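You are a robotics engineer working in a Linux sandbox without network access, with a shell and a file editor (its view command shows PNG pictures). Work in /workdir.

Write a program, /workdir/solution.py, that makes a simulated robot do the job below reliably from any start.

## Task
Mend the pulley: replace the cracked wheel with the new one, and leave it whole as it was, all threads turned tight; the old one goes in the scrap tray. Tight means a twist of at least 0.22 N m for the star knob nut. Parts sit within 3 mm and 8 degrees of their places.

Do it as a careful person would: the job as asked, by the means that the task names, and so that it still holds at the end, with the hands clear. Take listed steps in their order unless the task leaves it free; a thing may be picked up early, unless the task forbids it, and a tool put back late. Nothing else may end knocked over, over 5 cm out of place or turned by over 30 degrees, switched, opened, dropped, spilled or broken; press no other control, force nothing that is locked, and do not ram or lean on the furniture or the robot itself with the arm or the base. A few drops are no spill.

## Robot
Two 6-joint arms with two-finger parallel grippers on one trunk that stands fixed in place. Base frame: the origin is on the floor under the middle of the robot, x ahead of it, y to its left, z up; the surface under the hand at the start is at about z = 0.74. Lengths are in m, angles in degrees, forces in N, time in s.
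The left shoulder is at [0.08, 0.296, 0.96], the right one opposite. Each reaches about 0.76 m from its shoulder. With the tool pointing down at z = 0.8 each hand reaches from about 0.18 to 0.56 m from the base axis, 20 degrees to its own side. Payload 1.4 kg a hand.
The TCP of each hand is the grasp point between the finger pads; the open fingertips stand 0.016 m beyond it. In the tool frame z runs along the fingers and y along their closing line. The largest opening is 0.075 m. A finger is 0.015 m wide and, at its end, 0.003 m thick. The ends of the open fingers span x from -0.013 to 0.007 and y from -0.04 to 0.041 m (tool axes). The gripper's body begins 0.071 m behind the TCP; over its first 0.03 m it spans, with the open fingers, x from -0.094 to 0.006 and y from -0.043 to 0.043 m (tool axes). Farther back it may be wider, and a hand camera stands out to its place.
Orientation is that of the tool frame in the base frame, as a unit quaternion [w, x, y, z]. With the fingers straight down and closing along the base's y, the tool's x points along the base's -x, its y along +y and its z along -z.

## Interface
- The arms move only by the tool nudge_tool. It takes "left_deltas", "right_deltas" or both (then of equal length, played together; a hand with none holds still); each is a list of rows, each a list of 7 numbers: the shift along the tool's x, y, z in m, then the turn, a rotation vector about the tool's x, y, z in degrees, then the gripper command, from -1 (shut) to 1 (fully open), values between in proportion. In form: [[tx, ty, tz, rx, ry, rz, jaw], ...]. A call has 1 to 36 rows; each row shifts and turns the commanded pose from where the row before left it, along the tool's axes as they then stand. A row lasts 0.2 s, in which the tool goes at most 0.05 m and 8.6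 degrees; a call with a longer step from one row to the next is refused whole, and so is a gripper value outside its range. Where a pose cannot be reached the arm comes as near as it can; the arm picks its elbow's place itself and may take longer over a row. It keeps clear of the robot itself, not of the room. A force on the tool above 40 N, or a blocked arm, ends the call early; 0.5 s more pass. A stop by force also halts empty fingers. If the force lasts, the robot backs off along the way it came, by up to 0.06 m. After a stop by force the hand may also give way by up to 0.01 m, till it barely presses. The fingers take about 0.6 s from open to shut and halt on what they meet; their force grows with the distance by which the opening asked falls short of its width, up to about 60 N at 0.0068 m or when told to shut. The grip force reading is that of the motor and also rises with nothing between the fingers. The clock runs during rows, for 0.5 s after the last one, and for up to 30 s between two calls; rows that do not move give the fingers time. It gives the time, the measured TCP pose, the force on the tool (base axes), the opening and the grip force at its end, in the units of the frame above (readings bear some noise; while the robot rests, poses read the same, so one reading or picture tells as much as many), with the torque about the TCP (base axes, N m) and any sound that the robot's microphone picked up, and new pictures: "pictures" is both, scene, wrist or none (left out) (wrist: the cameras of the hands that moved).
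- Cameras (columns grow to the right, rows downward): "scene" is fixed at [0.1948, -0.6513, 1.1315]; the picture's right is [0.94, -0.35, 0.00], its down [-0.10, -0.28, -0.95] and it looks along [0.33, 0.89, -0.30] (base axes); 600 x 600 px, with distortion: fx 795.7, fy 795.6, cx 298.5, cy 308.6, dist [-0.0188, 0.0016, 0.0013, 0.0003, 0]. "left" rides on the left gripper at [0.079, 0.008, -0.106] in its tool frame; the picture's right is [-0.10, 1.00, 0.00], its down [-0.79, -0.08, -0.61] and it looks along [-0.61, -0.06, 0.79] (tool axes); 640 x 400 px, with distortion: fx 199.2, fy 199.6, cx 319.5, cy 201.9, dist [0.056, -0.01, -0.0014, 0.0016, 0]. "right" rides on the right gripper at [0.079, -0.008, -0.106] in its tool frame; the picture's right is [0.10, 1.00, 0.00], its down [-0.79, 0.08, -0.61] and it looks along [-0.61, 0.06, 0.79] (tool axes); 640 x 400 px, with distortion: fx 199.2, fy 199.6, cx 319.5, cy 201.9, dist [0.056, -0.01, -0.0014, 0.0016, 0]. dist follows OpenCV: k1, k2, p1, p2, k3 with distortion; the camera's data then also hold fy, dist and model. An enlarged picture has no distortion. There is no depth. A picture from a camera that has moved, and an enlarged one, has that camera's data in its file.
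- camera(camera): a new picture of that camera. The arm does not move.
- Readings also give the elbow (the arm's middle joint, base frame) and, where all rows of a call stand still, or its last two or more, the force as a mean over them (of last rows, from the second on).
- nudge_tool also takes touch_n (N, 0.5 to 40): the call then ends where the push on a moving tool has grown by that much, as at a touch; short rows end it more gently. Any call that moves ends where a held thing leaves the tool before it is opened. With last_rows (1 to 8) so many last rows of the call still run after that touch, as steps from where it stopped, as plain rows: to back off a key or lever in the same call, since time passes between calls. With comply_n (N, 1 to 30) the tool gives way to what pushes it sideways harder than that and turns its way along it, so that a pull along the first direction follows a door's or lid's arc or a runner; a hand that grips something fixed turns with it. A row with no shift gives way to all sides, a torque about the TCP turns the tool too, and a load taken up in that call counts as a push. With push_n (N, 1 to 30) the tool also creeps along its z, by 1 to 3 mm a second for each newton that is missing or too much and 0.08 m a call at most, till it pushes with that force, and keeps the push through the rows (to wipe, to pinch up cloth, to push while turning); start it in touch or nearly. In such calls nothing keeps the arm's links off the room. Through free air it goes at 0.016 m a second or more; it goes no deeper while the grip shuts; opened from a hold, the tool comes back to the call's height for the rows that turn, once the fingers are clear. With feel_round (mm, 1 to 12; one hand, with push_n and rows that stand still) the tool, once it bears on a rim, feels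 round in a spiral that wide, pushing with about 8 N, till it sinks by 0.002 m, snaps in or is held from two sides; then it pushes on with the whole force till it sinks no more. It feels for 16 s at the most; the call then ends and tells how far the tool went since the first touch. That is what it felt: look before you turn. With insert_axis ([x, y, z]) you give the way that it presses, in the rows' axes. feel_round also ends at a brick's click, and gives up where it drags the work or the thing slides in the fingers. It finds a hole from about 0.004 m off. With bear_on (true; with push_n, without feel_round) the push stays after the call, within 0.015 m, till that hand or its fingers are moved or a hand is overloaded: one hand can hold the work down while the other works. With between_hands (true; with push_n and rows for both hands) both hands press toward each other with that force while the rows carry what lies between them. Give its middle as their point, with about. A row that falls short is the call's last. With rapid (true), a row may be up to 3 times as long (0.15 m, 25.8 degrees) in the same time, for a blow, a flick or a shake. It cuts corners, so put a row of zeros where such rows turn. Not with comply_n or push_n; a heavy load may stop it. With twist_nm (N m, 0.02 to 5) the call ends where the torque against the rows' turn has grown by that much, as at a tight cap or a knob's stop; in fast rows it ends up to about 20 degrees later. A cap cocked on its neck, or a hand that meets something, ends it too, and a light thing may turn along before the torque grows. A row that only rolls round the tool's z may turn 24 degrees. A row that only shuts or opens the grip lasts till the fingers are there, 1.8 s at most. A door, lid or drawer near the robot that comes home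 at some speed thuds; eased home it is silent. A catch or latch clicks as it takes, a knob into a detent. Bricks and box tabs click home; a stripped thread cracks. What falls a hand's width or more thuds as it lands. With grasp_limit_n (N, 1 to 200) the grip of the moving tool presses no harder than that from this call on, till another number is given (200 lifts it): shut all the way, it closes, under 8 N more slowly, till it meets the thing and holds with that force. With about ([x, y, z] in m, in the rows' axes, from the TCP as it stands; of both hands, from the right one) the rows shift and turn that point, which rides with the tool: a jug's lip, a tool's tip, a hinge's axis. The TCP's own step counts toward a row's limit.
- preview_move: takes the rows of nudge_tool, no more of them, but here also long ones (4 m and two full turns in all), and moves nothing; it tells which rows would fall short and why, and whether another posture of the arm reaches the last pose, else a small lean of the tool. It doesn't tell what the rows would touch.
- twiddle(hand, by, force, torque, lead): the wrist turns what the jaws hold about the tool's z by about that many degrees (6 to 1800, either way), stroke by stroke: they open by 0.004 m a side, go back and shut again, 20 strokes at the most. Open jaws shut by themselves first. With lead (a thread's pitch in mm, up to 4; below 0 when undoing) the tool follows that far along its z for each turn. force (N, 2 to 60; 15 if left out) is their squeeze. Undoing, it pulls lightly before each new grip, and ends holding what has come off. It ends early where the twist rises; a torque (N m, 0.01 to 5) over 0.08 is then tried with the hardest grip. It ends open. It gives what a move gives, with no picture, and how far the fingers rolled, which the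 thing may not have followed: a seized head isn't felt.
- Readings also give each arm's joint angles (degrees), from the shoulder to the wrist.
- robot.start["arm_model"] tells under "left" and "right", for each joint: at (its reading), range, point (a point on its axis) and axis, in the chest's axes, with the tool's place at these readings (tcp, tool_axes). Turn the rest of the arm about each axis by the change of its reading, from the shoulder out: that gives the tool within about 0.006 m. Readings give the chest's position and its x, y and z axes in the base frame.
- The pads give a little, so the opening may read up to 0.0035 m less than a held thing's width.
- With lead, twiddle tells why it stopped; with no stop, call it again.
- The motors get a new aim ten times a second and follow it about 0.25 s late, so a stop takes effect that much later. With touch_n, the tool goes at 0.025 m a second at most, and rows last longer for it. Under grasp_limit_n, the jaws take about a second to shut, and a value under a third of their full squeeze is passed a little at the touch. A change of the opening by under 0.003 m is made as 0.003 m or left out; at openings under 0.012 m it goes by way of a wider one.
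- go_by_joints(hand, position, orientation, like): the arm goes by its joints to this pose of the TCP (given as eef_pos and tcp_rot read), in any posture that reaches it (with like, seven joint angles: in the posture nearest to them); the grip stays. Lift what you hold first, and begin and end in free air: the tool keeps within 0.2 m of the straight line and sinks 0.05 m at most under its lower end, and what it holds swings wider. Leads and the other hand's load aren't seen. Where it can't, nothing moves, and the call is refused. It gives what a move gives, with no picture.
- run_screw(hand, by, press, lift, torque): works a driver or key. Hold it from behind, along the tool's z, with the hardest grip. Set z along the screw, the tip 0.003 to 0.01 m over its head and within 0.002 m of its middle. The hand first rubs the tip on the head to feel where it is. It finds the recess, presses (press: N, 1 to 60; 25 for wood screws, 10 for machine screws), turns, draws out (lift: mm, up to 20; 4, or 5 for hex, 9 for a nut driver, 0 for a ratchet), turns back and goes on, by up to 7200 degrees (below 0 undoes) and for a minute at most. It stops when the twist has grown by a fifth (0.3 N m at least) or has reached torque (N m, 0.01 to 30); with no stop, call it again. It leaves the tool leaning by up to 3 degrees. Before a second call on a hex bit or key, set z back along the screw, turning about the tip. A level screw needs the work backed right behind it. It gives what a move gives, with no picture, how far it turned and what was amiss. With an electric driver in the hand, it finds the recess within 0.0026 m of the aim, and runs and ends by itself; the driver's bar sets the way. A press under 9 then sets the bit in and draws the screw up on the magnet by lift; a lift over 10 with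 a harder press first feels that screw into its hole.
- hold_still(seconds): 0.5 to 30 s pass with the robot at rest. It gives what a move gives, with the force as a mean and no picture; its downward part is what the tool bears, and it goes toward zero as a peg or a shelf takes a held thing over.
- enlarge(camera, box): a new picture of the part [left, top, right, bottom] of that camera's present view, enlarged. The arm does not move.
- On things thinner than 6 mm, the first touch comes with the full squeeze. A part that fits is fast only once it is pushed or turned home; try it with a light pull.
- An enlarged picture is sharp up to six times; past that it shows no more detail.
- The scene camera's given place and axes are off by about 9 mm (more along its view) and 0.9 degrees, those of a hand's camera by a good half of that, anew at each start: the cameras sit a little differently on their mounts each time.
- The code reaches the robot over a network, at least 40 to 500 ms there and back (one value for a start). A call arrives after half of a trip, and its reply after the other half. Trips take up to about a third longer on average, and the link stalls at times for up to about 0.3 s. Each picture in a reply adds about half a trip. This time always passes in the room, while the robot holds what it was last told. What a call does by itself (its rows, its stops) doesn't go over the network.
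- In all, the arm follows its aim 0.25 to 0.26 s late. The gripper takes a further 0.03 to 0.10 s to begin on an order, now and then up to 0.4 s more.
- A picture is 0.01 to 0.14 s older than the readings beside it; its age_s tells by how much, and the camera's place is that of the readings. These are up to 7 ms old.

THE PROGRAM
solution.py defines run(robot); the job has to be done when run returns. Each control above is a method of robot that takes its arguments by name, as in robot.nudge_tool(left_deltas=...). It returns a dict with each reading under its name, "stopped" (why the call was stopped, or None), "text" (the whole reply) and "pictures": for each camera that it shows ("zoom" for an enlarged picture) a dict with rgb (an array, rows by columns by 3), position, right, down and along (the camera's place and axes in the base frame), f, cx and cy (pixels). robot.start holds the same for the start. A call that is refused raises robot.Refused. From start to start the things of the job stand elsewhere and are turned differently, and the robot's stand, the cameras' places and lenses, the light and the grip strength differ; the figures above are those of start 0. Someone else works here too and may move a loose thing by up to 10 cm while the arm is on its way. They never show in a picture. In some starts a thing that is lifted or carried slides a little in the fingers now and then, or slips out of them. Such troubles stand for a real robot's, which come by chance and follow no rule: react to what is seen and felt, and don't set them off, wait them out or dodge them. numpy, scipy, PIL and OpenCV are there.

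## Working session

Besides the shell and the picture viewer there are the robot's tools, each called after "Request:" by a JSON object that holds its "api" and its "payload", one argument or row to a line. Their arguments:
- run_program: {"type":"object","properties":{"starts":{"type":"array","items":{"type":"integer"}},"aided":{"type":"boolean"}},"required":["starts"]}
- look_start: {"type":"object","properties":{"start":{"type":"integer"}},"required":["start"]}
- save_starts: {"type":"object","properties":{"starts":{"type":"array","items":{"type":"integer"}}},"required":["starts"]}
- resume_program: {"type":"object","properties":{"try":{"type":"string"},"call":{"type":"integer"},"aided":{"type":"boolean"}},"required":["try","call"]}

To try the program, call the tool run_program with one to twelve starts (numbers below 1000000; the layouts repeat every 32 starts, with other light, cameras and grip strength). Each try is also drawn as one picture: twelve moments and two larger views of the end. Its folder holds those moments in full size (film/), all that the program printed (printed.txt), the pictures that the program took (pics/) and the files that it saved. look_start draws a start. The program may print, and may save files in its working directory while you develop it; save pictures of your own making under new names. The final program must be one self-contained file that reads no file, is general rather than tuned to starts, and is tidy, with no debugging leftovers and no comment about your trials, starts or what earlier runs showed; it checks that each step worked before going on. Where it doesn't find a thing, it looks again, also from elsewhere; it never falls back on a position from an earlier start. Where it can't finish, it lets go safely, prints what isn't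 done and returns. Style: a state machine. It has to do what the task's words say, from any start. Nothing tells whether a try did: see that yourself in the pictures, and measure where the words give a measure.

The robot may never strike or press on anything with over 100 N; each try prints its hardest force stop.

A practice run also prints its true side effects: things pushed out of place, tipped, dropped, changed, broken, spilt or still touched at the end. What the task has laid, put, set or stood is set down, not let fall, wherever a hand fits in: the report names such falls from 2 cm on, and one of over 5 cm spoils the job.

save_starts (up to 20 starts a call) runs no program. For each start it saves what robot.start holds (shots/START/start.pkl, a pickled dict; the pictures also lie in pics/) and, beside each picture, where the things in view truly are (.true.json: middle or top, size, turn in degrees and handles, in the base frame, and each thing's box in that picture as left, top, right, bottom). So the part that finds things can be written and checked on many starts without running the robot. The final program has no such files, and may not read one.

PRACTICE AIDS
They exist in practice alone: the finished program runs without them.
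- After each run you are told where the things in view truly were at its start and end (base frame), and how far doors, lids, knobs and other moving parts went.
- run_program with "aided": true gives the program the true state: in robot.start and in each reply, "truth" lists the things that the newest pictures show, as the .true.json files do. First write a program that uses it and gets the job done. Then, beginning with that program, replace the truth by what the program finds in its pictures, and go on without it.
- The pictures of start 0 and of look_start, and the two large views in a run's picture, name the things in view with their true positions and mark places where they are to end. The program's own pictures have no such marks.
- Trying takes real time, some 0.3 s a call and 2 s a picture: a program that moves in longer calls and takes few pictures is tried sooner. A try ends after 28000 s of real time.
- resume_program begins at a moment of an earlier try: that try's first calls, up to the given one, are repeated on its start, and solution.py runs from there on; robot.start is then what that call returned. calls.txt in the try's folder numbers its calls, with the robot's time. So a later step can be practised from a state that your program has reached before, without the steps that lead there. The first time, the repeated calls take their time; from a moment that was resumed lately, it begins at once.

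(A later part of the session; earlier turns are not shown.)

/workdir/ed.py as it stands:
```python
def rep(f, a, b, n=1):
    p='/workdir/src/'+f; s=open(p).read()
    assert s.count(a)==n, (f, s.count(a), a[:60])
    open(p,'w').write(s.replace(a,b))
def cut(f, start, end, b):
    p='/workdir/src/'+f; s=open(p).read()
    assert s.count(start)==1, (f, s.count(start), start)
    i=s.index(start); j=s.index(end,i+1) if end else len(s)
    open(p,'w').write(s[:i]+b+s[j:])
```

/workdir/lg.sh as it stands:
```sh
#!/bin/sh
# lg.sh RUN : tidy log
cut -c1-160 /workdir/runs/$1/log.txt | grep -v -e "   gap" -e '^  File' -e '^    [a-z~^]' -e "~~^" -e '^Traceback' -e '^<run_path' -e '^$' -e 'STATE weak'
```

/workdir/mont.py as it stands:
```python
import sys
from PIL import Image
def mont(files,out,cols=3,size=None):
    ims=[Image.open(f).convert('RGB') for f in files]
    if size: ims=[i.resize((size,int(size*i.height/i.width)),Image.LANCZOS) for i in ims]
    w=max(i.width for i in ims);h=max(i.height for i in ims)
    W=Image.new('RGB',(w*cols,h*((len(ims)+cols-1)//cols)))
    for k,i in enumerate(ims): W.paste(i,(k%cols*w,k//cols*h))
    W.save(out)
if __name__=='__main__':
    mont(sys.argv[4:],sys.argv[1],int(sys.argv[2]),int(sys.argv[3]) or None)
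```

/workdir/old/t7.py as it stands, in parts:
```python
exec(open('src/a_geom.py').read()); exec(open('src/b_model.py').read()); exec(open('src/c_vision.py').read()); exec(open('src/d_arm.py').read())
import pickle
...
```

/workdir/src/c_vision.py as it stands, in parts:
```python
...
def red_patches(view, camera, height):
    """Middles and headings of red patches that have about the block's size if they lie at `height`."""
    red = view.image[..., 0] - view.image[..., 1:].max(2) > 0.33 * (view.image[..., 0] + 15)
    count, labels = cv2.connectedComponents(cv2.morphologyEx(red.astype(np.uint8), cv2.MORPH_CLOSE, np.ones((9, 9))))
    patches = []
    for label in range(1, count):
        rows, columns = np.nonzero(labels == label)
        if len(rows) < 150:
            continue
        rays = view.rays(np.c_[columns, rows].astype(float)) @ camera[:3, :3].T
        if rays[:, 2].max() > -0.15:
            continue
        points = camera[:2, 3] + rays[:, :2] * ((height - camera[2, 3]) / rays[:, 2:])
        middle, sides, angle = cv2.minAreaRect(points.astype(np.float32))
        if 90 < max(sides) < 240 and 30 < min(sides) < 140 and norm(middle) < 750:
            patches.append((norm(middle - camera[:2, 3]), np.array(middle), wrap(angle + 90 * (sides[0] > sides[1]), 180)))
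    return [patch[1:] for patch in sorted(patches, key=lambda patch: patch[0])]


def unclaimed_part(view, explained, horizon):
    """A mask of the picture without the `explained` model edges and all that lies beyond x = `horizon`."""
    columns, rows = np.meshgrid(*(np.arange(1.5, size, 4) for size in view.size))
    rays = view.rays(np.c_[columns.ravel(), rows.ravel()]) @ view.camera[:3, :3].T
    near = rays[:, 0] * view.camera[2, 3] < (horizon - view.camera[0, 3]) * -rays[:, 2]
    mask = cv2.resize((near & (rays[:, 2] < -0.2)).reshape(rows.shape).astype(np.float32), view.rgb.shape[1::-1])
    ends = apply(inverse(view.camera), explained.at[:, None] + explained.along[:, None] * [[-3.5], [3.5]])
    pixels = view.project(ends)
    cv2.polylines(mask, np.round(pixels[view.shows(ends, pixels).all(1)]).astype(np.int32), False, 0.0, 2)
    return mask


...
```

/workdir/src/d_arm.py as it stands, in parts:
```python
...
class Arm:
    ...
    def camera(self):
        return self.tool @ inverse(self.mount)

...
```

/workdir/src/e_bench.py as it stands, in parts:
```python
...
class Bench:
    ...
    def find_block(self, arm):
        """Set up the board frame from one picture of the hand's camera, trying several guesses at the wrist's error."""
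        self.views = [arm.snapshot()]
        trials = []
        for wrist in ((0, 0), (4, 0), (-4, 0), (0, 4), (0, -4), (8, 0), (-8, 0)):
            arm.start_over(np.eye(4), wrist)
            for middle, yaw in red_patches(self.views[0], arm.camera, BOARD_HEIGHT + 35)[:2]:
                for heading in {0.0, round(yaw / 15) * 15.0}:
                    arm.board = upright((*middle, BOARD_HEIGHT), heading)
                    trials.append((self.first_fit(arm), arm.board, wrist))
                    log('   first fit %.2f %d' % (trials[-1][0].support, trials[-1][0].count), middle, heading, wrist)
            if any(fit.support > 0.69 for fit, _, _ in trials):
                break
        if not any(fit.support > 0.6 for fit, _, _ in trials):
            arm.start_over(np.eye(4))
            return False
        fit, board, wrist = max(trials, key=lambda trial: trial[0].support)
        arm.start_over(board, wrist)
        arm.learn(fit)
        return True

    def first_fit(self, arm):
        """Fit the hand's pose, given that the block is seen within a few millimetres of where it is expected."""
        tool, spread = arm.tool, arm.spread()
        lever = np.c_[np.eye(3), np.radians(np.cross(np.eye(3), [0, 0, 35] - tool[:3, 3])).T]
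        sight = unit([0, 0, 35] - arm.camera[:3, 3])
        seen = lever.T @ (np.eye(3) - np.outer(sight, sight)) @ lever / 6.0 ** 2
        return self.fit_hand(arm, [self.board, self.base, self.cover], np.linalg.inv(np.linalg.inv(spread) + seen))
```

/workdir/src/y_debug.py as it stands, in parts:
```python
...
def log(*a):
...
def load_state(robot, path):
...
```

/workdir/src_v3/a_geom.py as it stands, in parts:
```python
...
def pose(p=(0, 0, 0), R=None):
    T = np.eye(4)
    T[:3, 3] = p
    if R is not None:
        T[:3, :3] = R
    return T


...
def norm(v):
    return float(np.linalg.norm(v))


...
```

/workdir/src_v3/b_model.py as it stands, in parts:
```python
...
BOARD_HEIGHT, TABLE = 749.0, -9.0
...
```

Request:
{"api": "run_program", "payload": {
  "starts": [0,1,5,6,9,10,11,16,19,20,21,25],
  "aided": true
}}

```text
start 0: the program ran to its end; ended at 1789 s after 826 calls; force stops 0; side effects: none; picture: runs/029_start0/film.png
truly, at the start (base frame, m): small black wheel middle [0.505, 0.134, 0.768], turned -90.0 degrees; new wheel middle [0.485, 0.005, 0.759], turned -90.0 degrees; pulley block cover middle [0.505, 0.17, 0.793], turned -90.0 degrees; thick washer middle [0.505, 0.206, 0.798], turned -90.0 degrees; brass spacer middle [0.505, 0.134, 0.784], turned -90.0 degrees; thick washer middle [0.505, 0.134, 0.798], turned -90.0 degrees; star knob nut middle [0.505, 0.206, 0.81], turned -90.0 degrees; star knob nut middle [0.505, 0.134, 0.81], turned -90.0 degrees; cracked wheel middle [0.505, 0.206, 0.768], turned -90.0 degrees; scrap top [0.515, -0.12, 0.753], turned -90.0 degrees; pulley block base middle [0.505, 0.17, 0.778], turned -90.0 degrees; pulley project board middle [0.55, 0.17, 0.749], turned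 -90.0 degrees; scrap tray middle [0.515, -0.12, 0.761], turned -90.0 degrees
truly, at the end (base frame, m): small black wheel middle [0.505, 0.133, 0.768], turned -90.0 degrees; new wheel middle [0.506, 0.205, 0.768], turned -97.0 degrees; pulley block cover middle [0.506, 0.169, 0.793], turned -91.0 degrees; thick washer middle [0.506, 0.205, 0.798], turned -85.0 degrees; thick washer middle [0.505, 0.133, 0.798], turned -93.0 degrees; star knob nut middle [0.506, 0.205, 0.81], turned -7.0 degrees; star knob nut middle [0.505, 0.133, 0.81], turned 4.0 degrees; cracked wheel middle [0.518, -0.122, 0.763], turned -105.0 degrees; scrap top [0.515, -0.12, 0.753], turned -90.0 degrees
SCRAP: the cracked wheel slipped out of the fingers
REBUILD: the cover slipped out of the fingers
REBUILD: the washer 1 slipped out of the fingers
The pulley is mended, its knobs are tight and the cracked wheel lies in the scrap tray.

start 1: the program ran to its end; ended at 1059 s after 402 calls; force stops 0; side effects: none; picture: runs/029_start1/film.png
truly, at the start (base frame, m): small black wheel middle [0.555, 0.134, 0.768], turned -90.0 degrees; new wheel middle [0.535, 0.005, 0.759], turned -90.0 degrees; pulley block cover middle [0.555, 0.17, 0.793], turned -90.0 degrees; thick washer middle [0.555, 0.206, 0.798], turned -90.0 degrees; thick washer middle [0.555, 0.134, 0.798], turned -90.0 degrees; star knob nut middle [0.555, 0.206, 0.81], turned -90.0 degrees; star knob nut middle [0.555, 0.134, 0.81], turned -90.0 degrees; cracked wheel middle [0.555, 0.206, 0.768], turned -90.0 degrees; scrap top [0.565, -0.12, 0.753], turned -90.0 degrees; scrap tray middle [0.565, -0.12, 0.761], turned -90.0 degrees; pulley block base middle [0.555, 0.17, 0.778], turned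 -90.0 degrees; pulley project board middle [0.6, 0.17, 0.749], turned -90.0 degrees
truly, at the end (base frame, m): small black wheel middle [0.556, 0.135, 0.768], turned -89.0 degrees; new wheel middle [0.535, 0.005, 0.759], turned -90.0 degrees; pulley block cover middle [0.51, 0.184, 0.766], turned -85.0 degrees; brass spacer middle [0.555, 0.206, 0.784], turned -90.0 degrees; thick washer middle [0.479, 0.329, 0.751], turned -66.0 degrees; brass spacer middle [0.556, 0.134, 0.784], turned -89.0 degrees; thick washer middle [0.479, 0.381, 0.751], turned -61.0 degrees; star knob nut middle [0.397, 0.311, 0.75], turned 107.0 degrees; star knob nut middle [0.474, 0.079, 0.759], turned -62.0 degrees; cracked wheel middle [0.555, 0.207, 0.768], turned -89.0 degrees; scrap top [0.565, -0.12, 0.753], turned -90.0 degrees; pulley block base middle [0.555, 0.17, 0.778], turned -90.0 degrees; pulley project board middle [0.6, 0.17, 0.749], turned -90.0 degrees
STRIP: the cover slipped out of the fingers
RECOVER: the knob 1 slipped out of the fingers
RECOVER: the knob 2 is not where it should be
RECOVER: the cover cannot be gripped where it lies
RECOVER: the cover cannot be gripped where it lies
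RECOVER: the cover cannot be gripped where it lies
EXC RuntimeError('same trouble again')

start 5: the program ran to its end; ended at 1494 s after 645 calls; force stops 0; side effects: none; picture: runs/029_start5/film.png
truly, at the start (base frame, m): small black wheel middle [0.505, 0.084, 0.768], turned -90.0 degrees; new wheel middle [0.475, -0.032, 0.759], turned 178.0 degrees; pulley block cover middle [0.505, 0.12, 0.793], turned -90.0 degrees; thick washer middle [0.505, 0.156, 0.798], turned -90.0 degrees; thick washer middle [0.505, 0.084, 0.798], turned -90.0 degrees; star knob nut middle [0.505, 0.156, 0.81], turned -90.0 degrees; star knob nut middle [0.505, 0.084, 0.81], turned -90.0 degrees; cracked wheel middle [0.505, 0.156, 0.768], turned -90.0 degrees; scrap top [0.515, -0.17, 0.753], turned -90.0 degrees; pulley block base middle [0.505, 0.12, 0.778], turned -90.0 degrees; pulley project board middle [0.55, 0.12, 0.749], turned -90.0 degrees; scrap tray middle [0.515, -0.17, 0.761], turned -90.0 degrees
truly, at the end (base frame, m): small black wheel middle [0.505, 0.084, 0.768], turned -90.0 degrees; new wheel middle [0.505, 0.156, 0.768], turned -175.0 degrees; pulley block cover middle [0.46, 0.178, 0.766], turned -100.0 degrees; brass spacer middle [0.505, 0.156, 0.784], turned -91.0 degrees; thick washer middle [0.428, 0.28, 0.751], turned -75.0 degrees; brass spacer middle [0.506, 0.085, 0.784], turned -90.0 degrees; thick washer middle [0.438, 0.331, 0.751], turned -70.0 degrees; star knob nut middle [0.424, 0.071, 0.759], turned -34.0 degrees; star knob nut middle [0.346, 0.21, 0.75], turned 100.0 degrees; cracked wheel middle [0.517, -0.17, 0.763], turned -99.0 degrees; scrap top [0.515, -0.17, 0.753], turned -90.0 degrees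; pulley block base middle [0.505, 0.12, 0.778], turned -90.0 degrees; pulley project board middle [0.55, 0.12, 0.749], turned -90.0 degrees; scrap tray middle [0.515, -0.17, 0.761], turned -90.0 degrees; pulley block leaflet middle [0.828, 0.148, 0.873], turned -90.0 degrees
STRIP: the spacer 1 slipped out of the fingers
SCRAP: the cracked wheel slipped out of the fingers
REBUILD: the spacer 1 slipped out of the fingers
REBUILD: the cover slipped out of the fingers
RECOVER: the knob 2 is not where it should be
RECOVER: the cover cannot be gripped where it lies
RECOVER: the cover cannot be gripped where it lies
RECOVER: the cover cannot be gripped where it lies
EXC RuntimeError('same trouble again')

start 6: the program ran to its end; ended at 1922 s after 914 calls; force stops 0; side effects: none; picture: runs/029_start6/film.png
truly, at the start (base frame, m): small black wheel middle [0.505, 0.084, 0.768], turned -90.0 degrees; new wheel middle [0.491, -0.016, 0.759], turned 55.0 degrees; pulley block cover middle [0.505, 0.12, 0.793], turned -90.0 degrees; thick washer middle [0.505, 0.156, 0.798], turned -90.0 degrees; thick washer middle [0.505, 0.084, 0.798], turned -90.0 degrees; star knob nut middle [0.505, 0.156, 0.81], turned -90.0 degrees; star knob nut middle [0.505, 0.084, 0.81], turned -90.0 degrees; cracked wheel middle [0.505, 0.156, 0.768], turned -90.0 degrees; scrap top [0.515, -0.17, 0.753], turned -90.0 degrees; pulley block base middle [0.505, 0.12, 0.778], turned -90.0 degrees; pulley project board middle [0.55, 0.12, 0.749], turned -90.0 degrees; scrap tray middle [0.515, -0.17, 0.761], turned -90.0 degrees
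truly, at the end (base frame, m): small black wheel middle [0.504, 0.085, 0.768], turned -92.0 degrees; new wheel middle [0.505, 0.156, 0.768], turned 63.0 degrees; pulley block cover middle [0.505, 0.121, 0.793], turned -91.0 degrees; thick washer middle [0.506, 0.157, 0.798], turned -90.0 degrees; thick washer middle [0.504, 0.085, 0.798], turned -101.0 degrees; star knob nut middle [0.505, 0.156, 0.81], turned 6.0 degrees; star knob nut middle [0.505, 0.084, 0.81], turned 92.0 degrees; cracked wheel middle [0.514, -0.171, 0.763], turned -97.0 degrees; scrap top [0.515, -0.17, 0.753], turned -90.0 degrees
REBUILD: the new wheel slipped out of the fingers
KNOBS_ON: the knob 2 slipped out of the fingers
The pulley is mended, its knobs are tight and the cracked wheel lies in the scrap tray.

start 9: the program ran to its end; ended at 1575 s after 811 calls; force stops 0; side effects: none; picture: runs/029_start9/film.png
truly, at the start (base frame, m): small black wheel middle [0.505, 0.034, 0.768], turned -90.0 degrees; new wheel middle [0.485, -0.095, 0.759], turned -90.0 degrees; pulley block cover middle [0.505, 0.07, 0.793], turned -90.0 degrees; thick washer middle [0.505, 0.106, 0.798], turned -90.0 degrees; thick washer middle [0.505, 0.034, 0.798], turned -90.0 degrees; star knob nut middle [0.505, 0.106, 0.81], turned -90.0 degrees; star knob nut middle [0.505, 0.034, 0.81], turned -90.0 degrees; cracked wheel middle [0.505, 0.106, 0.768], turned -90.0 degrees; scrap top [0.515, -0.22, 0.753], turned -90.0 degrees; pulley block base middle [0.505, 0.07, 0.778], turned -90.0 degrees; scrap tray middle [0.515, -0.22, 0.761], turned -90.0 degrees; pulley project board middle [0.55, 0.07, 0.749], turned -90.0 degrees
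truly, at the end (base frame, m): small black wheel middle [0.505, 0.035, 0.768], turned -90.0 degrees; new wheel middle [0.505, 0.106, 0.768], turned -67.0 degrees; pulley block cover middle [0.506, 0.071, 0.793], turned -90.0 degrees; thick washer middle [0.506, 0.106, 0.798], turned -97.0 degrees; thick washer middle [0.504, 0.035, 0.798], turned -93.0 degrees; star knob nut middle [0.506, 0.106, 0.81], turned 1.0 degrees; star knob nut middle [0.505, 0.034, 0.81], turned -3.0 degrees; cracked wheel middle [0.513, -0.222, 0.763], turned -103.0 degrees; scrap top [0.515, -0.22, 0.753], turned -90.0 degrees
The pulley is mended, its knobs are tight and the cracked wheel lies in the scrap tray.

start 10: the program ran to its end; ended at 1822 s after 501 calls; force stops 0; side effects: pb knob on the floor; picture: runs/029_start10/film.png
truly, at the start (base frame, m): small black wheel middle [0.505, 0.034, 0.768], turned -90.0 degrees; new wheel middle [0.48, -0.053, 0.759], turned 177.0 degrees; pulley block cover middle [0.505, 0.07, 0.793], turned -90.0 degrees; thick washer middle [0.505, 0.106, 0.798], turned -90.0 degrees; thick washer middle [0.505, 0.034, 0.798], turned -90.0 degrees; star knob nut middle [0.505, 0.106, 0.81], turned -90.0 degrees; star knob nut middle [0.505, 0.034, 0.81], turned -90.0 degrees; cracked wheel middle [0.505, 0.106, 0.768], turned -90.0 degrees; scrap top [0.515, -0.22, 0.753], turned -90.0 degrees; scrap tray middle [0.515, -0.22, 0.761], turned -90.0 degrees; pulley block base middle [0.505, 0.07, 0.778], turned -90.0 degrees; pulley project board middle [0.55, 0.07, 0.749], turned -90.0 degrees
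truly, at the end (base frame, m): small black wheel middle [0.505, 0.034, 0.768], turned -89.0 degrees; new wheel middle [0.48, -0.053, 0.759], turned 177.0 degrees; pulley block cover middle [0.505, 0.07, 0.793], turned -90.0 degrees; thick washer middle [0.505, 0.106, 0.798], turned -90.0 degrees; thick washer middle [0.505, 0.034, 0.798], turned -90.0 degrees; star knob nut middle [0.435, 0.17, 0.759], turned -34.0 degrees; cracked wheel middle [0.504, 0.106, 0.768], turned -89.0 degrees; scrap top [0.515, -0.22, 0.753], turned -90.0 degrees; pulley block base middle [0.505, 0.07, 0.778], turned -89.0 degrees; pulley project board middle [0.55, 0.07, 0.749], turned -90.0 degrees; pulley block leaflet middle [0.835, 0.093, 0.873], turned -92.0 degrees; orange team t-shirt middle [0.839, 0.5, 0.775], its own corners (two of the hem, then the upper outer ends) [[0.758, 0.504, 0.742], [0.834, 0.523, 0.741], [0.856, 0.402, 0.741], [0.778, 0.573, 0.743]], the middle of its top edge [0.931, 0.447, 0.742], 17% lying open
KNOBS_OFF: the knob 2 slipped out of the fingers
RECOVER: the knob 2 is nowhere to be seen
RECOVER: the knob 2 is not where it should be
RECOVER: the knob 2 cannot be gripped where it lies
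RECOVER: the knob 2 is nowhere to be seen
RECOVER: the knob 2 is not where it should be
RECOVER: the knob 2 is nowhere to be seen
RECOVER: the knob 2 is nowhere to be seen
EXC RuntimeError('same trouble again')

start 11: the program ran to its end; ended at 1599 s after 784 calls; force stops 0; side effects: none; picture: runs/029_start11/film.png
truly, at the start (base frame, m): small black wheel middle [0.555, 0.184, 0.768], turned -90.0 degrees; new wheel middle [0.535, 0.055, 0.759], turned -90.0 degrees; pulley block cover middle [0.555, 0.22, 0.793], turned -90.0 degrees; thick washer middle [0.555, 0.256, 0.798], turned -90.0 degrees; thick washer middle [0.555, 0.184, 0.798], turned -90.0 degrees; star knob nut middle [0.555, 0.256, 0.81], turned -90.0 degrees; star knob nut middle [0.555, 0.184, 0.81], turned -90.0 degrees; cracked wheel middle [0.555, 0.256, 0.768], turned -90.0 degrees; scrap top [0.565, -0.07, 0.753], turned -90.0 degrees; pulley block base middle [0.555, 0.22, 0.778], turned -90.0 degrees; scrap tray middle [0.565, -0.07, 0.761], turned -90.0 degrees; pulley project board middle [0.6, 0.22, 0.749], turned -90.0 degrees
truly, at the end (base frame, m): small black wheel middle [0.554, 0.183, 0.768], turned -92.0 degrees; new wheel middle [0.555, 0.255, 0.768], turned -99.0 degrees; pulley block cover middle [0.555, 0.219, 0.793], turned -91.0 degrees; thick washer middle [0.556, 0.255, 0.798], turned -87.0 degrees; thick washer middle [0.555, 0.184, 0.798], turned -87.0 degrees; star knob nut middle [0.556, 0.255, 0.81], turned 10.0 degrees; star knob nut middle [0.555, 0.183, 0.81], turned 10.0 degrees; cracked wheel middle [0.566, -0.071, 0.763], turned -87.0 degrees; scrap top [0.565, -0.07, 0.753], turned -90.0 degrees
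SCRAP: the cracked wheel slipped out of the fingers
The pulley is mended, its knobs are tight and the cracked wheel lies in the scrap tray.

start 16: the program ran to its end; ended at 1823 s after 918 calls; force stops 0; side effects: none; picture: runs/029_start16/film.png
truly, at the start (base frame, m): small black wheel middle [0.555, 0.184, 0.768], turned -90.0 degrees; new wheel middle [0.535, 0.055, 0.759], turned -90.0 degrees; pulley block cover middle [0.555, 0.22, 0.793], turned -90.0 degrees; thick washer middle [0.555, 0.256, 0.798], turned -90.0 degrees; thick washer middle [0.555, 0.184, 0.798], turned -90.0 degrees; star knob nut middle [0.555, 0.256, 0.81], turned -90.0 degrees; star knob nut middle [0.555, 0.184, 0.81], turned -90.0 degrees; cracked wheel middle [0.555, 0.256, 0.768], turned -90.0 degrees; scrap top [0.565, -0.07, 0.753], turned -90.0 degrees; pulley block base middle [0.555, 0.22, 0.778], turned -90.0 degrees; scrap tray middle [0.565, -0.07, 0.761], turned -90.0 degrees; pulley project board middle [0.6, 0.22, 0.749], turned -90.0 degrees
truly, at the end (base frame, m): small black wheel middle [0.555, 0.184, 0.768], turned -91.0 degrees; new wheel middle [0.556, 0.255, 0.768], turned -99.0 degrees; pulley block cover middle [0.555, 0.219, 0.793], turned -91.0 degrees; thick washer middle [0.556, 0.255, 0.798], turned -89.0 degrees; thick washer middle [0.554, 0.183, 0.798], turned -86.0 degrees; star knob nut middle [0.556, 0.255, 0.81], turned 9.0 degrees; star knob nut middle [0.555, 0.183, 0.81], turned 2.0 degrees; cracked wheel middle [0.566, -0.071, 0.763], turned -82.0 degrees; scrap top [0.565, -0.07, 0.753], turned -90.0 degrees
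KNOBS_OFF: the knob 2 slipped out of the fingers
RECOVER: the knob 2 slipped out of the fingers
STRIP: the spacer 1 slipped out of the fingers
SCRAP: the cracked wheel slipped out of the fingers
The pulley is mended, its knobs are tight and the cracked wheel lies in the scrap tray.

start 19: the program ran to its end; ended at 1770 s after 823 calls; force stops 0; side effects: none; picture: runs/029_start19/film.png
truly, at the start (base frame, m): small black wheel middle [0.505, 0.084, 0.768], turned -90.0 degrees; new wheel middle [0.49, 0.0, 0.759], turned 105.0 degrees; pulley block cover middle [0.505, 0.12, 0.793], turned -90.0 degrees; thick washer middle [0.505, 0.156, 0.798], turned -90.0 degrees; thick washer middle [0.505, 0.084, 0.798], turned -90.0 degrees; star knob nut middle [0.505, 0.156, 0.81], turned -90.0 degrees; star knob nut middle [0.505, 0.084, 0.81], turned -90.0 degrees; cracked wheel middle [0.505, 0.156, 0.768], turned -90.0 degrees; scrap top [0.526, -0.123, 0.753], turned -107.0 degrees; pulley block base middle [0.505, 0.12, 0.778], turned -90.0 degrees; scrap tray middle [0.526, -0.123, 0.761], turned -107.0 degrees; pulley project board middle [0.55, 0.12, 0.749], turned -90.0 degrees
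truly, at the end (base frame, m): small black wheel middle [0.505, 0.084, 0.768], turned -93.0 degrees; new wheel middle [0.505, 0.156, 0.768], turned 98.0 degrees; pulley block cover middle [0.505, 0.12, 0.793], turned -91.0 degrees; thick washer middle [0.505, 0.156, 0.798], turned -78.0 degrees; thick washer middle [0.504, 0.083, 0.798], turned -111.0 degrees; star knob nut middle [0.506, 0.156, 0.81], turned 3.0 degrees; star knob nut middle [0.505, 0.084, 0.81], turned 114.0 degrees; cracked wheel middle [0.527, -0.123, 0.763], turned -99.0 degrees; scrap top [0.526, -0.123, 0.753], turned -107.0 degrees
STRIP: the washer 1 slipped out of the fingers
RECOVER: the new wheel slipped out of the fingers
The pulley is mended, its knobs are tight and the cracked wheel lies in the scrap tray.

start 20: the program ran to its end; ended at 1805 s after 897 calls; force stops 0; side effects: none; picture: runs/029_start20/film.png
truly, at the start (base frame, m): small black wheel middle [0.555, 0.184, 0.768], turned -90.0 degrees; new wheel middle [0.535, 0.055, 0.759], turned -90.0 degrees; pulley block cover middle [0.555, 0.22, 0.793], turned -90.0 degrees; thick washer middle [0.555, 0.256, 0.798], turned -90.0 degrees; thick washer middle [0.555, 0.184, 0.798], turned -90.0 degrees; star knob nut middle [0.555, 0.256, 0.81], turned -90.0 degrees; star knob nut middle [0.555, 0.184, 0.81], turned -90.0 degrees; cracked wheel middle [0.555, 0.256, 0.768], turned -90.0 degrees; scrap top [0.565, -0.07, 0.753], turned -90.0 degrees; pulley block base middle [0.555, 0.22, 0.778], turned -90.0 degrees; pulley project board middle [0.6, 0.22, 0.749], turned -90.0 degrees; scrap tray middle [0.565, -0.07, 0.761], turned -90.0 degrees
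truly, at the end (base frame, m): small black wheel middle [0.554, 0.184, 0.768], turned -90.0 degrees; new wheel middle [0.555, 0.256, 0.768], turned -98.0 degrees; pulley block cover middle [0.556, 0.22, 0.793], turned -90.0 degrees; thick washer middle [0.556, 0.255, 0.798], turned -94.0 degrees; thick washer middle [0.554, 0.183, 0.798], turned -87.0 degrees; star knob nut middle [0.556, 0.256, 0.81], turned -25.0 degrees; star knob nut middle [0.555, 0.184, 0.81], turned 11.0 degrees; cracked wheel middle [0.568, -0.07, 0.763], turned -90.0 degrees; scrap top [0.565, -0.07, 0.753], turned -90.0 degrees
SCRAP: the cracked wheel slipped out of the fingers
REBUILD: the spacer 1 slipped out of the fingers
RECOVER: the spacer 1 slipped out of the fingers
REBUILD: the spacer 1 slipped out of the fingers
The pulley is mended, its knobs are tight and the cracked wheel lies in the scrap tray.

start 21: the program ran to its end; ended at 206 s after 68 calls; force stops 0; side effects: none; picture: runs/029_start21/film.png
truly, at the start (base frame, m): small black wheel middle [0.555, 0.134, 0.768], turned -90.0 degrees; new wheel middle [0.537, 0.041, 0.759], turned -26.0 degrees; pulley block cover middle [0.555, 0.17, 0.793], turned -90.0 degrees; thick washer middle [0.555, 0.206, 0.798], turned -90.0 degrees; thick washer middle [0.555, 0.134, 0.798], turned -90.0 degrees; star knob nut middle [0.555, 0.206, 0.81], turned -90.0 degrees; star knob nut middle [0.555, 0.134, 0.81], turned -90.0 degrees; cracked wheel middle [0.555, 0.206, 0.768], turned -90.0 degrees; scrap top [0.565, -0.12, 0.753], turned -90.0 degrees; pulley block base middle [0.555, 0.17, 0.778], turned -90.0 degrees; scrap tray middle [0.565, -0.12, 0.761], turned -90.0 degrees; pulley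 project board middle [0.6, 0.17, 0.749], turned -90.0 degrees
truly, at the end (base frame, m): small black wheel middle [0.555, 0.134, 0.768], turned -90.0 degrees; new wheel middle [0.537, 0.041, 0.759], turned -26.0 degrees; pulley block cover middle [0.555, 0.17, 0.793], turned -90.0 degrees; thick washer middle [0.555, 0.206, 0.798], turned -90.0 degrees; thick washer middle [0.555, 0.134, 0.798], turned -90.0 degrees; star knob nut middle [0.555, 0.206, 0.81], turned -90.0 degrees; star knob nut middle [0.555, 0.134, 0.81], turned -90.0 degrees; cracked wheel middle [0.555, 0.206, 0.768], turned -90.0 degrees; scrap top [0.565, -0.12, 0.753], turned -90.0 degrees; pulley block base middle [0.555, 0.17, 0.778], turned -90.0 degrees; pulley project board middle [0.6, 0.17, 0.749], turned -90.0 degrees; pulley block leaflet middle [0.889, 0.142, 0.873], turned -88.0 degrees; scrap tray middle [0.565, -0.12, 0.761], turned -90.0 degrees
KNOBS_OFF: the knob 1 is not where it should be
KNOBS_OFF: the knob 1 is not where it should be
KNOBS_OFF: the knob 1 is not where it should be
EXC RuntimeError('same trouble again')

start 25: the program ran to its end; ended at 879 s after 364 calls; force stops 0; side effects: none; picture: runs/029_start25/film.png
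truly, at the start (base frame, m): small black wheel middle [0.505, 0.184, 0.768], turned -90.0 degrees; new wheel middle [0.493, 0.084, 0.759], turned 85.0 degrees; pulley block cover middle [0.505, 0.22, 0.793], turned -90.0 degrees; brass spacer middle [0.505, 0.256, 0.784], turned -90.0 degrees; thick washer middle [0.505, 0.256, 0.798], turned -90.0 degrees; brass spacer middle [0.505, 0.184, 0.784], turned -90.0 degrees; thick washer middle [0.505, 0.184, 0.798], turned -90.0 degrees; star knob nut middle [0.505, 0.256, 0.81], turned -90.0 degrees; star knob nut middle [0.505, 0.184, 0.81], turned -90.0 degrees; cracked wheel middle [0.505, 0.256, 0.768], turned -90.0 degrees; scrap top [0.515, -0.07, 0.753], turned -90.0 degrees; pulley block base middle [0.505, 0.22, 0.778], turned -90.0 degrees; pulley project board middle [0.55, 0.22, 0.749], turned -90.0 degrees; scrap tray middle [0.515, -0.07, 0.761], turned -90.0 degrees
truly, at the end (base frame, m): small black wheel middle [0.504, 0.184, 0.768], turned -90.0 degrees; new wheel middle [0.493, 0.084, 0.759], turned 85.0 degrees; pulley block cover middle [0.469, 0.301, 0.756], turned -120.0 degrees; brass spacer middle [0.505, 0.256, 0.784], turned -88.0 degrees; thick washer middle [0.433, 0.438, 0.751], turned 31.0 degrees; brass spacer middle [0.504, 0.184, 0.784], turned -90.0 degrees; thick washer middle [0.419, 0.371, 0.751], turned -63.0 degrees; star knob nut middle [0.424, 0.19, 0.759], turned -16.0 degrees; star knob nut middle [0.32, 0.252, 0.75], turned 98.0 degrees; cracked wheel middle [0.505, 0.256, 0.768], turned -88.0 degrees; pulley block base middle [0.504, 0.22, 0.778], turned -90.0 degrees; pulley project board middle [0.55, 0.22, 0.749], turned -90.0 degrees; scrap tray middle [0.515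, -0.07, 0.761], turned -90.0 degrees
KNOBS_OFF: the knob 2 slipped out of the fingers
STRIP: the washer 1 slipped out of the fingers
STRIP: the cover slipped out of the fingers
RECOVER: the cover cannot be gripped where it lies
RECOVER: the cover cannot be gripped where it lies
RECOVER: the cover cannot be gripped where it lies
EXC RuntimeError('same trouble again')
```

```bash
cd /workdir; cat > tr.sh <<'E'
#!/bin/sh
for d in /workdir/runs/$1_*; do echo "${d##*_}: $(grep -h -e DROP -e '^!!TROUBLE' -e '!! call' $d/log.txt | sed 's/stopped in row//; s/the held thing left.*/REAL/' | cut -c1-90 | tr '\n' '|' | sed 's/!!TROUBLE//g; s/   */ /g; s/slipped out of the fingers/SLIP/g; s/is not where it should be/GONE/g; s/ the / /g' | cut -c1-600)"; done
E
chmod +x tr.sh; ./tr.sh 029; ./lg.sh 029_start21 | grep -v candidate | cut -c1-120 | tail -42; python3 mont.py /tmp/m.png 1 1280 $(ls runs/029_start21/o*trouble.png | head -1)
```

```text
start0: WITH DROPS| DROP cracked wheel row 3 of 8| SCRAP cracked wheel SLIP| DROP cover row 2 of 17| REBUILD cover SLIP| DROP washer 1 row 0 of 12| REBUILD washer 1 SLIP|
start1: WITH DROPS| DROP cover row 1 of 17| STRIP cover SLIP| DROP knob 1 row 5 of 9| RECOVER knob 1 SLIP| RECOVER knob 2 GONE| RECOVER cover cannot be gripped where it lies| RECOVER cover cannot be gripped where it lies| RECOVER cover cannot be gripped where it lies|
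start10: WITH DROPS| DROP knob 2 row 1 of 11| KNOBS_OFF knob 2 SLIP| RECOVER knob 2 is nowhere to be seen| RECOVER knob 2 GONE| RECOVER knob 2 cannot be gripped where it lies| RECOVER knob 2 is nowhere to be seen| RECOVER knob 2 GONE| RECOVER knob 2 is nowhere to be seen| RECOVER knob 2 is nowhere to be seen|
start11:  !! call 330 7 (left hand): REAL| SCRAP cracked wheel SLIP|
start16: WITH DROPS| DROP knob 2 row 7 of 10| KNOBS_OFF knob 2 SLIP| DROP knob 2 row 5 of 17| RECOVER knob 2 SLIP| DROP spacer 1 row 6 of 9| STRIP spacer 1 SLIP| DROP cracked wheel row 8 of 12| SCRAP cracked wheel SLIP|
start19: WITH DROPS| DROP washer 1 row 3 of 12| STRIP washer 1 SLIP| DROP new wheel row 3 of 6| RECOVER new wheel SLIP|
start20: WITH DROPS| DROP cracked wheel row 3 of 8| SCRAP cracked wheel SLIP| DROP spacer 1 row 5 of 8| REBUILD spacer 1 SLIP| DROP spacer 1 row 2 of 5| RECOVER spacer 1 SLIP| DROP spacer 1 row 0 of 6| REBUILD spacer 1 SLIP|
start21:  KNOBS_OFF knob 1 GONE| KNOBS_OFF knob 1 GONE| KNOBS_OFF knob 1 GONE|
start25: WITH DROPS| DROP knob 2 row 5 of 10| KNOBS_OFF knob 2 SLIP| DROP washer 1 row 7 of 11| STRIP washer 1 SLIP| DROP cover row 7 of 17| STRIP cover SLIP| RECOVER cover cannot be gripped where it lies| RECOVER cover cannot be gripped where it lies| RECOVER cover cannot be gripped where it lies|
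start5: WITH DROPS| DROP spacer 1 row 6 of 8| STRIP spacer 1 SLIP| DROP cracked wheel row 6 of 8| SCRAP cracked wheel SLIP| DROP spacer 1 row 1 of 7| REBUILD spacer 1 SLIP| DROP cover row 13 of 17| REBUILD cover SLIP| RECOVER knob 2 GONE| RECOVER cover cannot be gripped where it lies| RECOVER cover cannot be gripped where it lies| RECOVER cover cannot be gripped where it lies|
start6: WITH DROPS| DROP new wheel row 10 of 14| REBUILD new wheel SLIP| DROP knob 2 row 7 of 11| KNOBS_ON knob 2 SLIP|
start9: 
   found knob 1 0.56 [44.04 19.06 15.79] [ 0.49 -0.87 -0.01] TRUE [ 0.  36.  50.5] t0
   (look 0.32 265)
   sight new wheel 0.17 296 [ -18.11 -126.13   -0.  ] lean 0.0 TRUE [ -18. -129.    0.] t0
   (look 0.30 345)
   sight new wheel 0.12 592 [ -14.97 -132.77    0.  ] lean 0.0 TRUE [ -18. -129.    0.] t0
   (look 0.44 390)
   sight knob 1 0.19 79 [35.85 27.01 15.88] lean 90.4 TRUE [ 0.  36.  50.5] t0
   (look 0.43 607)
   sight knob 1 0.11 170 [36.43 28.41 15.82] lean 90.6 TRUE [ 0.  36.  50.5] t0
   (look 0.28 531)
STATE spot5.pkl call 42 t 113 cpu 22
   (look 0.19 97)
STATE spot6.pkl call 44 t 128 cpu 33
   found new wheel 0.38 [ -58.1  -144.22   10.  ] [0. 0. 1.] TRUE [ -18. -129.    0.] t0
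   on stud? 0.88 240 [ 0.54 35.86 50.58] TRUE [ 0.  36.  50.5] t0
== KNOBS_OFF
STATE st006_KNOBS_OFF.pkl call 46 t 136 cpu 38
unscrew knob 1 -18.43304428857958 120 18
   (look 0.40 464)
   sight knob 1 0.35 238 [ 0.23 32.91 50.78] lean 0.1 TRUE [ 0.  36.  50.5] t0
!!TROUBLE KNOBS_OFF the knob 1 is not where it should be
STATE st007_trouble.pkl call 49 t 142 cpu 38
== RECOVER
STATE st009_RECOVER.pkl call 49 t 142 cpu 39
   on stud? 0.87 242 [ 0.48 35.8  50.58] TRUE [ 0.  36.  50.5] t0
   sight new wheel 0.18 296 [ -56.92 -146.14    0.  ] lean 0.0 TRUE [ -18. -129.    0.] t0
   sight new wheel 0.12 592 [ -58.45 -143.22   -0.  ] lean 0.0 TRUE [ -18. -129.    0.] t0
STATE spot7.pkl call 60 t 170 cpu 40
STATE spot8.pkl call 62 t 184 cpu 50
   found new wheel 0.67 [ -17.8  -129.07   10.  ] [0. 0. 1.] TRUE [ -18. -129.    0.] t0
== KNOBS_OFF
STATE st010_KNOBS_OFF.pkl call 62 t 184 cpu 54
unscrew knob 1 -18.225290851680708 120 14
   (look 0.49 451)
   sight knob 1 0.36 238 [ 0.53 35.81 51.22] lean 0.2 TRUE [ 0.  36.  50.5] t0
!!TROUBLE KNOBS_OFF the knob 1 is not where it should be
STATE st011_trouble.pkl call 68 t 206 cpu 55
During handling of the above exception, another exception occurred:
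         ~^^^^^^^
                                                                                                                        
RuntimeError: same trouble again
STATE exc.pkl call 68 t 206 cpu 55
```

View /tmp/m.png

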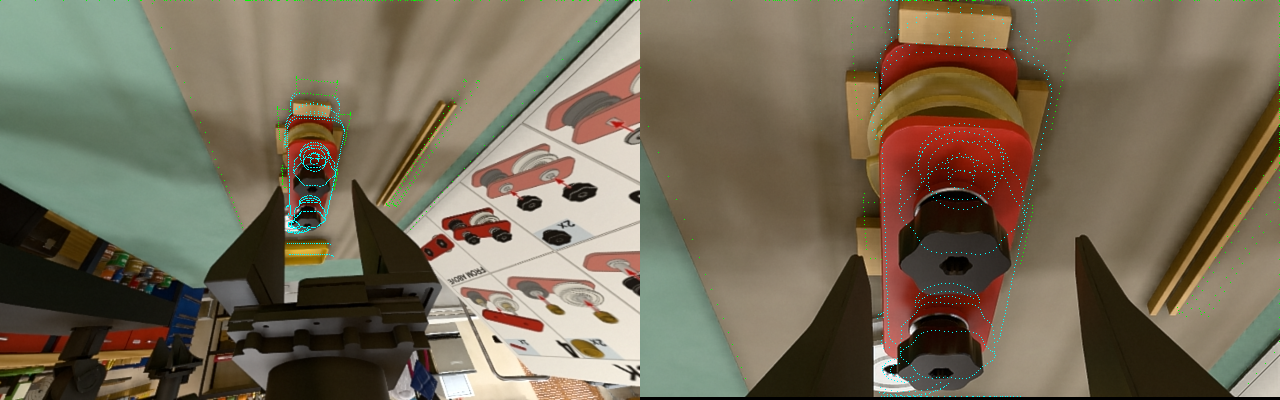

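```bash
cd /workdir && ./lg.sh 029_start21 | grep -v candidate | cut -c1-120 | head -24; grep -h "(look" runs/029_*/log.txt runs/026_*/log.txt | wc -l; for d in runs/029_*; do echo "${d##*_} $(grep -h '(look' $d/log.txt | tr -d '(look)' | awk '$1<0.6{printf "%s/%s ",$1,$2}' | cut -c1-300)"; done; cat > t37.py <<'E'
exec(open('/workdir/off.py').read())
for s in (21,0,5,9,11,16,20):
  for f in (sorted(glob.glob('/workdir/runs/029_start%d/st*.pkl'%s))[k] for k in (1,-1)):
    b=load_state(None,f);print(s,b.left.board[:3,3],np.round(b.left.state[:9],1),np.round(b.left.state[12:22],1))
E
python3 t37.py
```

```text
== SURVEY
STATE st001_SURVEY.pkl call 0 t 0 cpu 0
calibrate 0.93 [-1.6   0.92  9.55 -0.13 -0.51 -0.13]
   first fit 0.81 798 [540.4 166.7] 0.0 (0, 0)
   first fit 0.81 798 [540.4 166.7] 15.0 (0, 0)
met left [554.75 218.65 748.93]
   (look 0.43 620)
way 0 0.3106060606060606
way 180 0.25203252032520324
calibrate 0.90 [-4.09  3.68 -2.13 -0.4  -0.1   0.15]
   first fit 0.71 735 [551.41 173.34] 0.0 (0, 0)
met right [558.88 170.21 750.91]
STATE spot1.pkl call 21 t 49 cpu 3
STATE spot2.pkl call 21 t 49 cpu 6
== KNOBS_OFF
STATE st002_KNOBS_OFF.pkl call 21 t 49 cpu 7
unscrew knob 1 -19.621488930441597 120 14
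   (look 0.36 471)
   sight knob 1 0.28 238 [ 5.24 34.45 50.61] lean 0.2 TRUE [ 0.  36.  50.5] t0
!!TROUBLE KNOBS_OFF the knob 1 is not where it should be
STATE st003_trouble.pkl call 26 t 69 cpu 8
== RECOVER
STATE st005_RECOVER.pkl call 26 t 69 cpu 9
   (look 0.48 676)
20
start0 
start1 
start10 
start11 
start16 
start19 
start20 
start21 0.43/620 0.36/471 0.48/676 0.28/585 0.32/265 0.30/345 0.44/390 0.43/607 0.28/531 0.19/97 0.40/464 0.49/451 
start25 
start5 
start6 
start9 
21 [562.3  225.47 748.91] [-1.   0.2 -0.2 -0.3  6.   5.5  0.9  0.5  1.8] [ 0.  -0.   0.1 -0.4 -0.2 -0.3 -0.  -0.  -0.4 -0.1]
21 [580.97 236.49 748.67] [-3.   0.6 -0.7 -2.5  7.4  4.2  3.  -2.   1.3] [ 0.1 -0.1  0.2 -0.5 -0.6 -0.2 -0.1 -0.  -1.2 -0.3]
0 [501.48 170.23 749.51] [ 0.1 -0.1  0.2  1.1  0.3 -2.  -0.6  0.3 -0.7] [ 0.   0.  -0.  -0.  -0.1  0.1  0.   0.   0.1 -0. ]
0 [496.75 173.39 751.47] [-0.3 -0.7  0.7  1.7 -0.4 -3.  -0.6  1.  -0.1] [ 0.8  0.3 -0.5  0.1 -0.5  0.   0.1  0.   0.2  0.1]
5 [493.05 117.13 751.66] [-0.   0.   0.2  3.3  0.2  1.2  0.3  0.7  0.4] [ 0.  -0.  -0.   0.  -0.  -0.1  0.   0.  -0.1 -0. ]
5 [487.28 119.74 754.27] [ 0.  -0.4  0.2  4.7  0.7  1.6 -0.3  0.3  0.1] [ 0.8 -0.1 -0.2  0.1 -0.3 -0.   0.   0.1  0.3  0.7]
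9 [499.77  69.69 750.75] [-0.1 -0.   0.1  1.8  0.7  1.5 -0.2  0.6  0.5] [ 0.1 -0.  -0.   0.   0.  -0.1  0.   0.  -0.1  0.1]
9 [493.71  70.   751.58] [ 0.  -0.2  0.1  3.   0.8  2.2 -0.7  0.6  0.2] [ 0.7 -0.2 -0.2  0.  -0.4 -0.   0.1 -0.   0.4  0.8]
11 [563.63 220.69 748.63] [ 0.3 -0.1 -0.  -1.5  1.   1.5 -1.   0.8  0.5] [-0.  -0.  -0.  -0.  -0.1 -0.1  0.  -0.  -0.  -0. ]
11 [562.27 219.64 751.17] [ 0.7 -0.3 -0.4 -0.9  1.7  2.1 -0.9  0.2  0.3] [ 1.1 -0.1 -0.3  0.1 -0.2 -0.   0.  -0.1  0.2  0.4]
16 [559.86 218.41 748.82] [ 0.  -0.2  0.1 -0.7 -0.3  0.2 -0.7  0.8 -0. ] [ 0.  -0.  -0.1  0.  -0.2  0.   0.   0.   0.1 -0. ]
16 [558.02 220.16 750.66] [ 0.1 -0.5  0.2 -0.6  0.4  0.2 -0.6  0.1  0.2] [ 1.4  0.  -0.6 -0.  -0.2 -0.   0.   0.   0.2  0.2]
20 [565.15 214.93 748.55] [-0.2 -0.1 -0.  -1.9 -1.7 -0.  -1.  -0.5 -0. ] [ 0.  -0.  -0.   0.1 -0.2  0.   0.   0.   0.2  0. ]
20 [563.91 214.73 748.98] [-0.5 -0.2 -0.1 -1.7 -2.6 -0.3 -0.8  0.3  0.1] [ 1.   0.1 -0.2  0.1 -0.5 -0.   0.   0.   0.3  0.5]
```

```bash
cd /workdir && python3 - <<'E'
from ed import *
cut('e_bench.py','            for middle, yaw in red_patches','            if any(fit.support > 0.69','''            for middle in red_patches(self.views[0], arm.camera, BOARD_HEIGHT + 35)[:2]:
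                arm.board = pose((*middle, BOARD_HEIGHT))
                trials.append((self.first_fit(arm), arm.board, wrist))
                log('   first fit %.2f %d' % (trials[-1][0].support, trials[-1][0].count), middle, wrist)
''')
rep('c_vision.py','''"""Middles and headings of red patches that have about the block's size if they lie at `height`."""''','''"""The middles of red patches that have about the block's size if they lie at `height`, the nearest first."""''')
cut('c_vision.py','        middle, sides, angle = cv2','\n\ndef unclaimed_part','''        middle, sides, _ = cv2.minAreaRect(points.astype(np.float32))
        if 90 < max(sides) < 240 and 30 < min(sides) < 140 and norm(middle) < 750:
            patches.append(np.array(middle))
    return sorted(patches, key=lambda middle: norm(middle - camera[:2, 3]))
''')
E
for s in 1 5 25; do ./lg.sh 029_start$s | grep "found cover" | tail -1; done;  python3 mont.py /tmp/m.png 1 1280 $(for s in 1 5 25; do ls runs/029_start$s/o*trouble.png | tail -1; done)
```

```text
   found cover 0.62 [-43.92  14.23  15.97] [-0.58 -0.04  0.82] TRUE [-45.  14.  17.] t39
   found cover 0.57 [-45.63  57.81  15.92] [-0.59  0.11  0.8 ] TRUE [-45.  58.  17.] t37
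   found cover 0.81 [-36.09  80.42   7.  ] [-0.13  0.08  0.99] TRUE [-36.  81.   7.] t11
```

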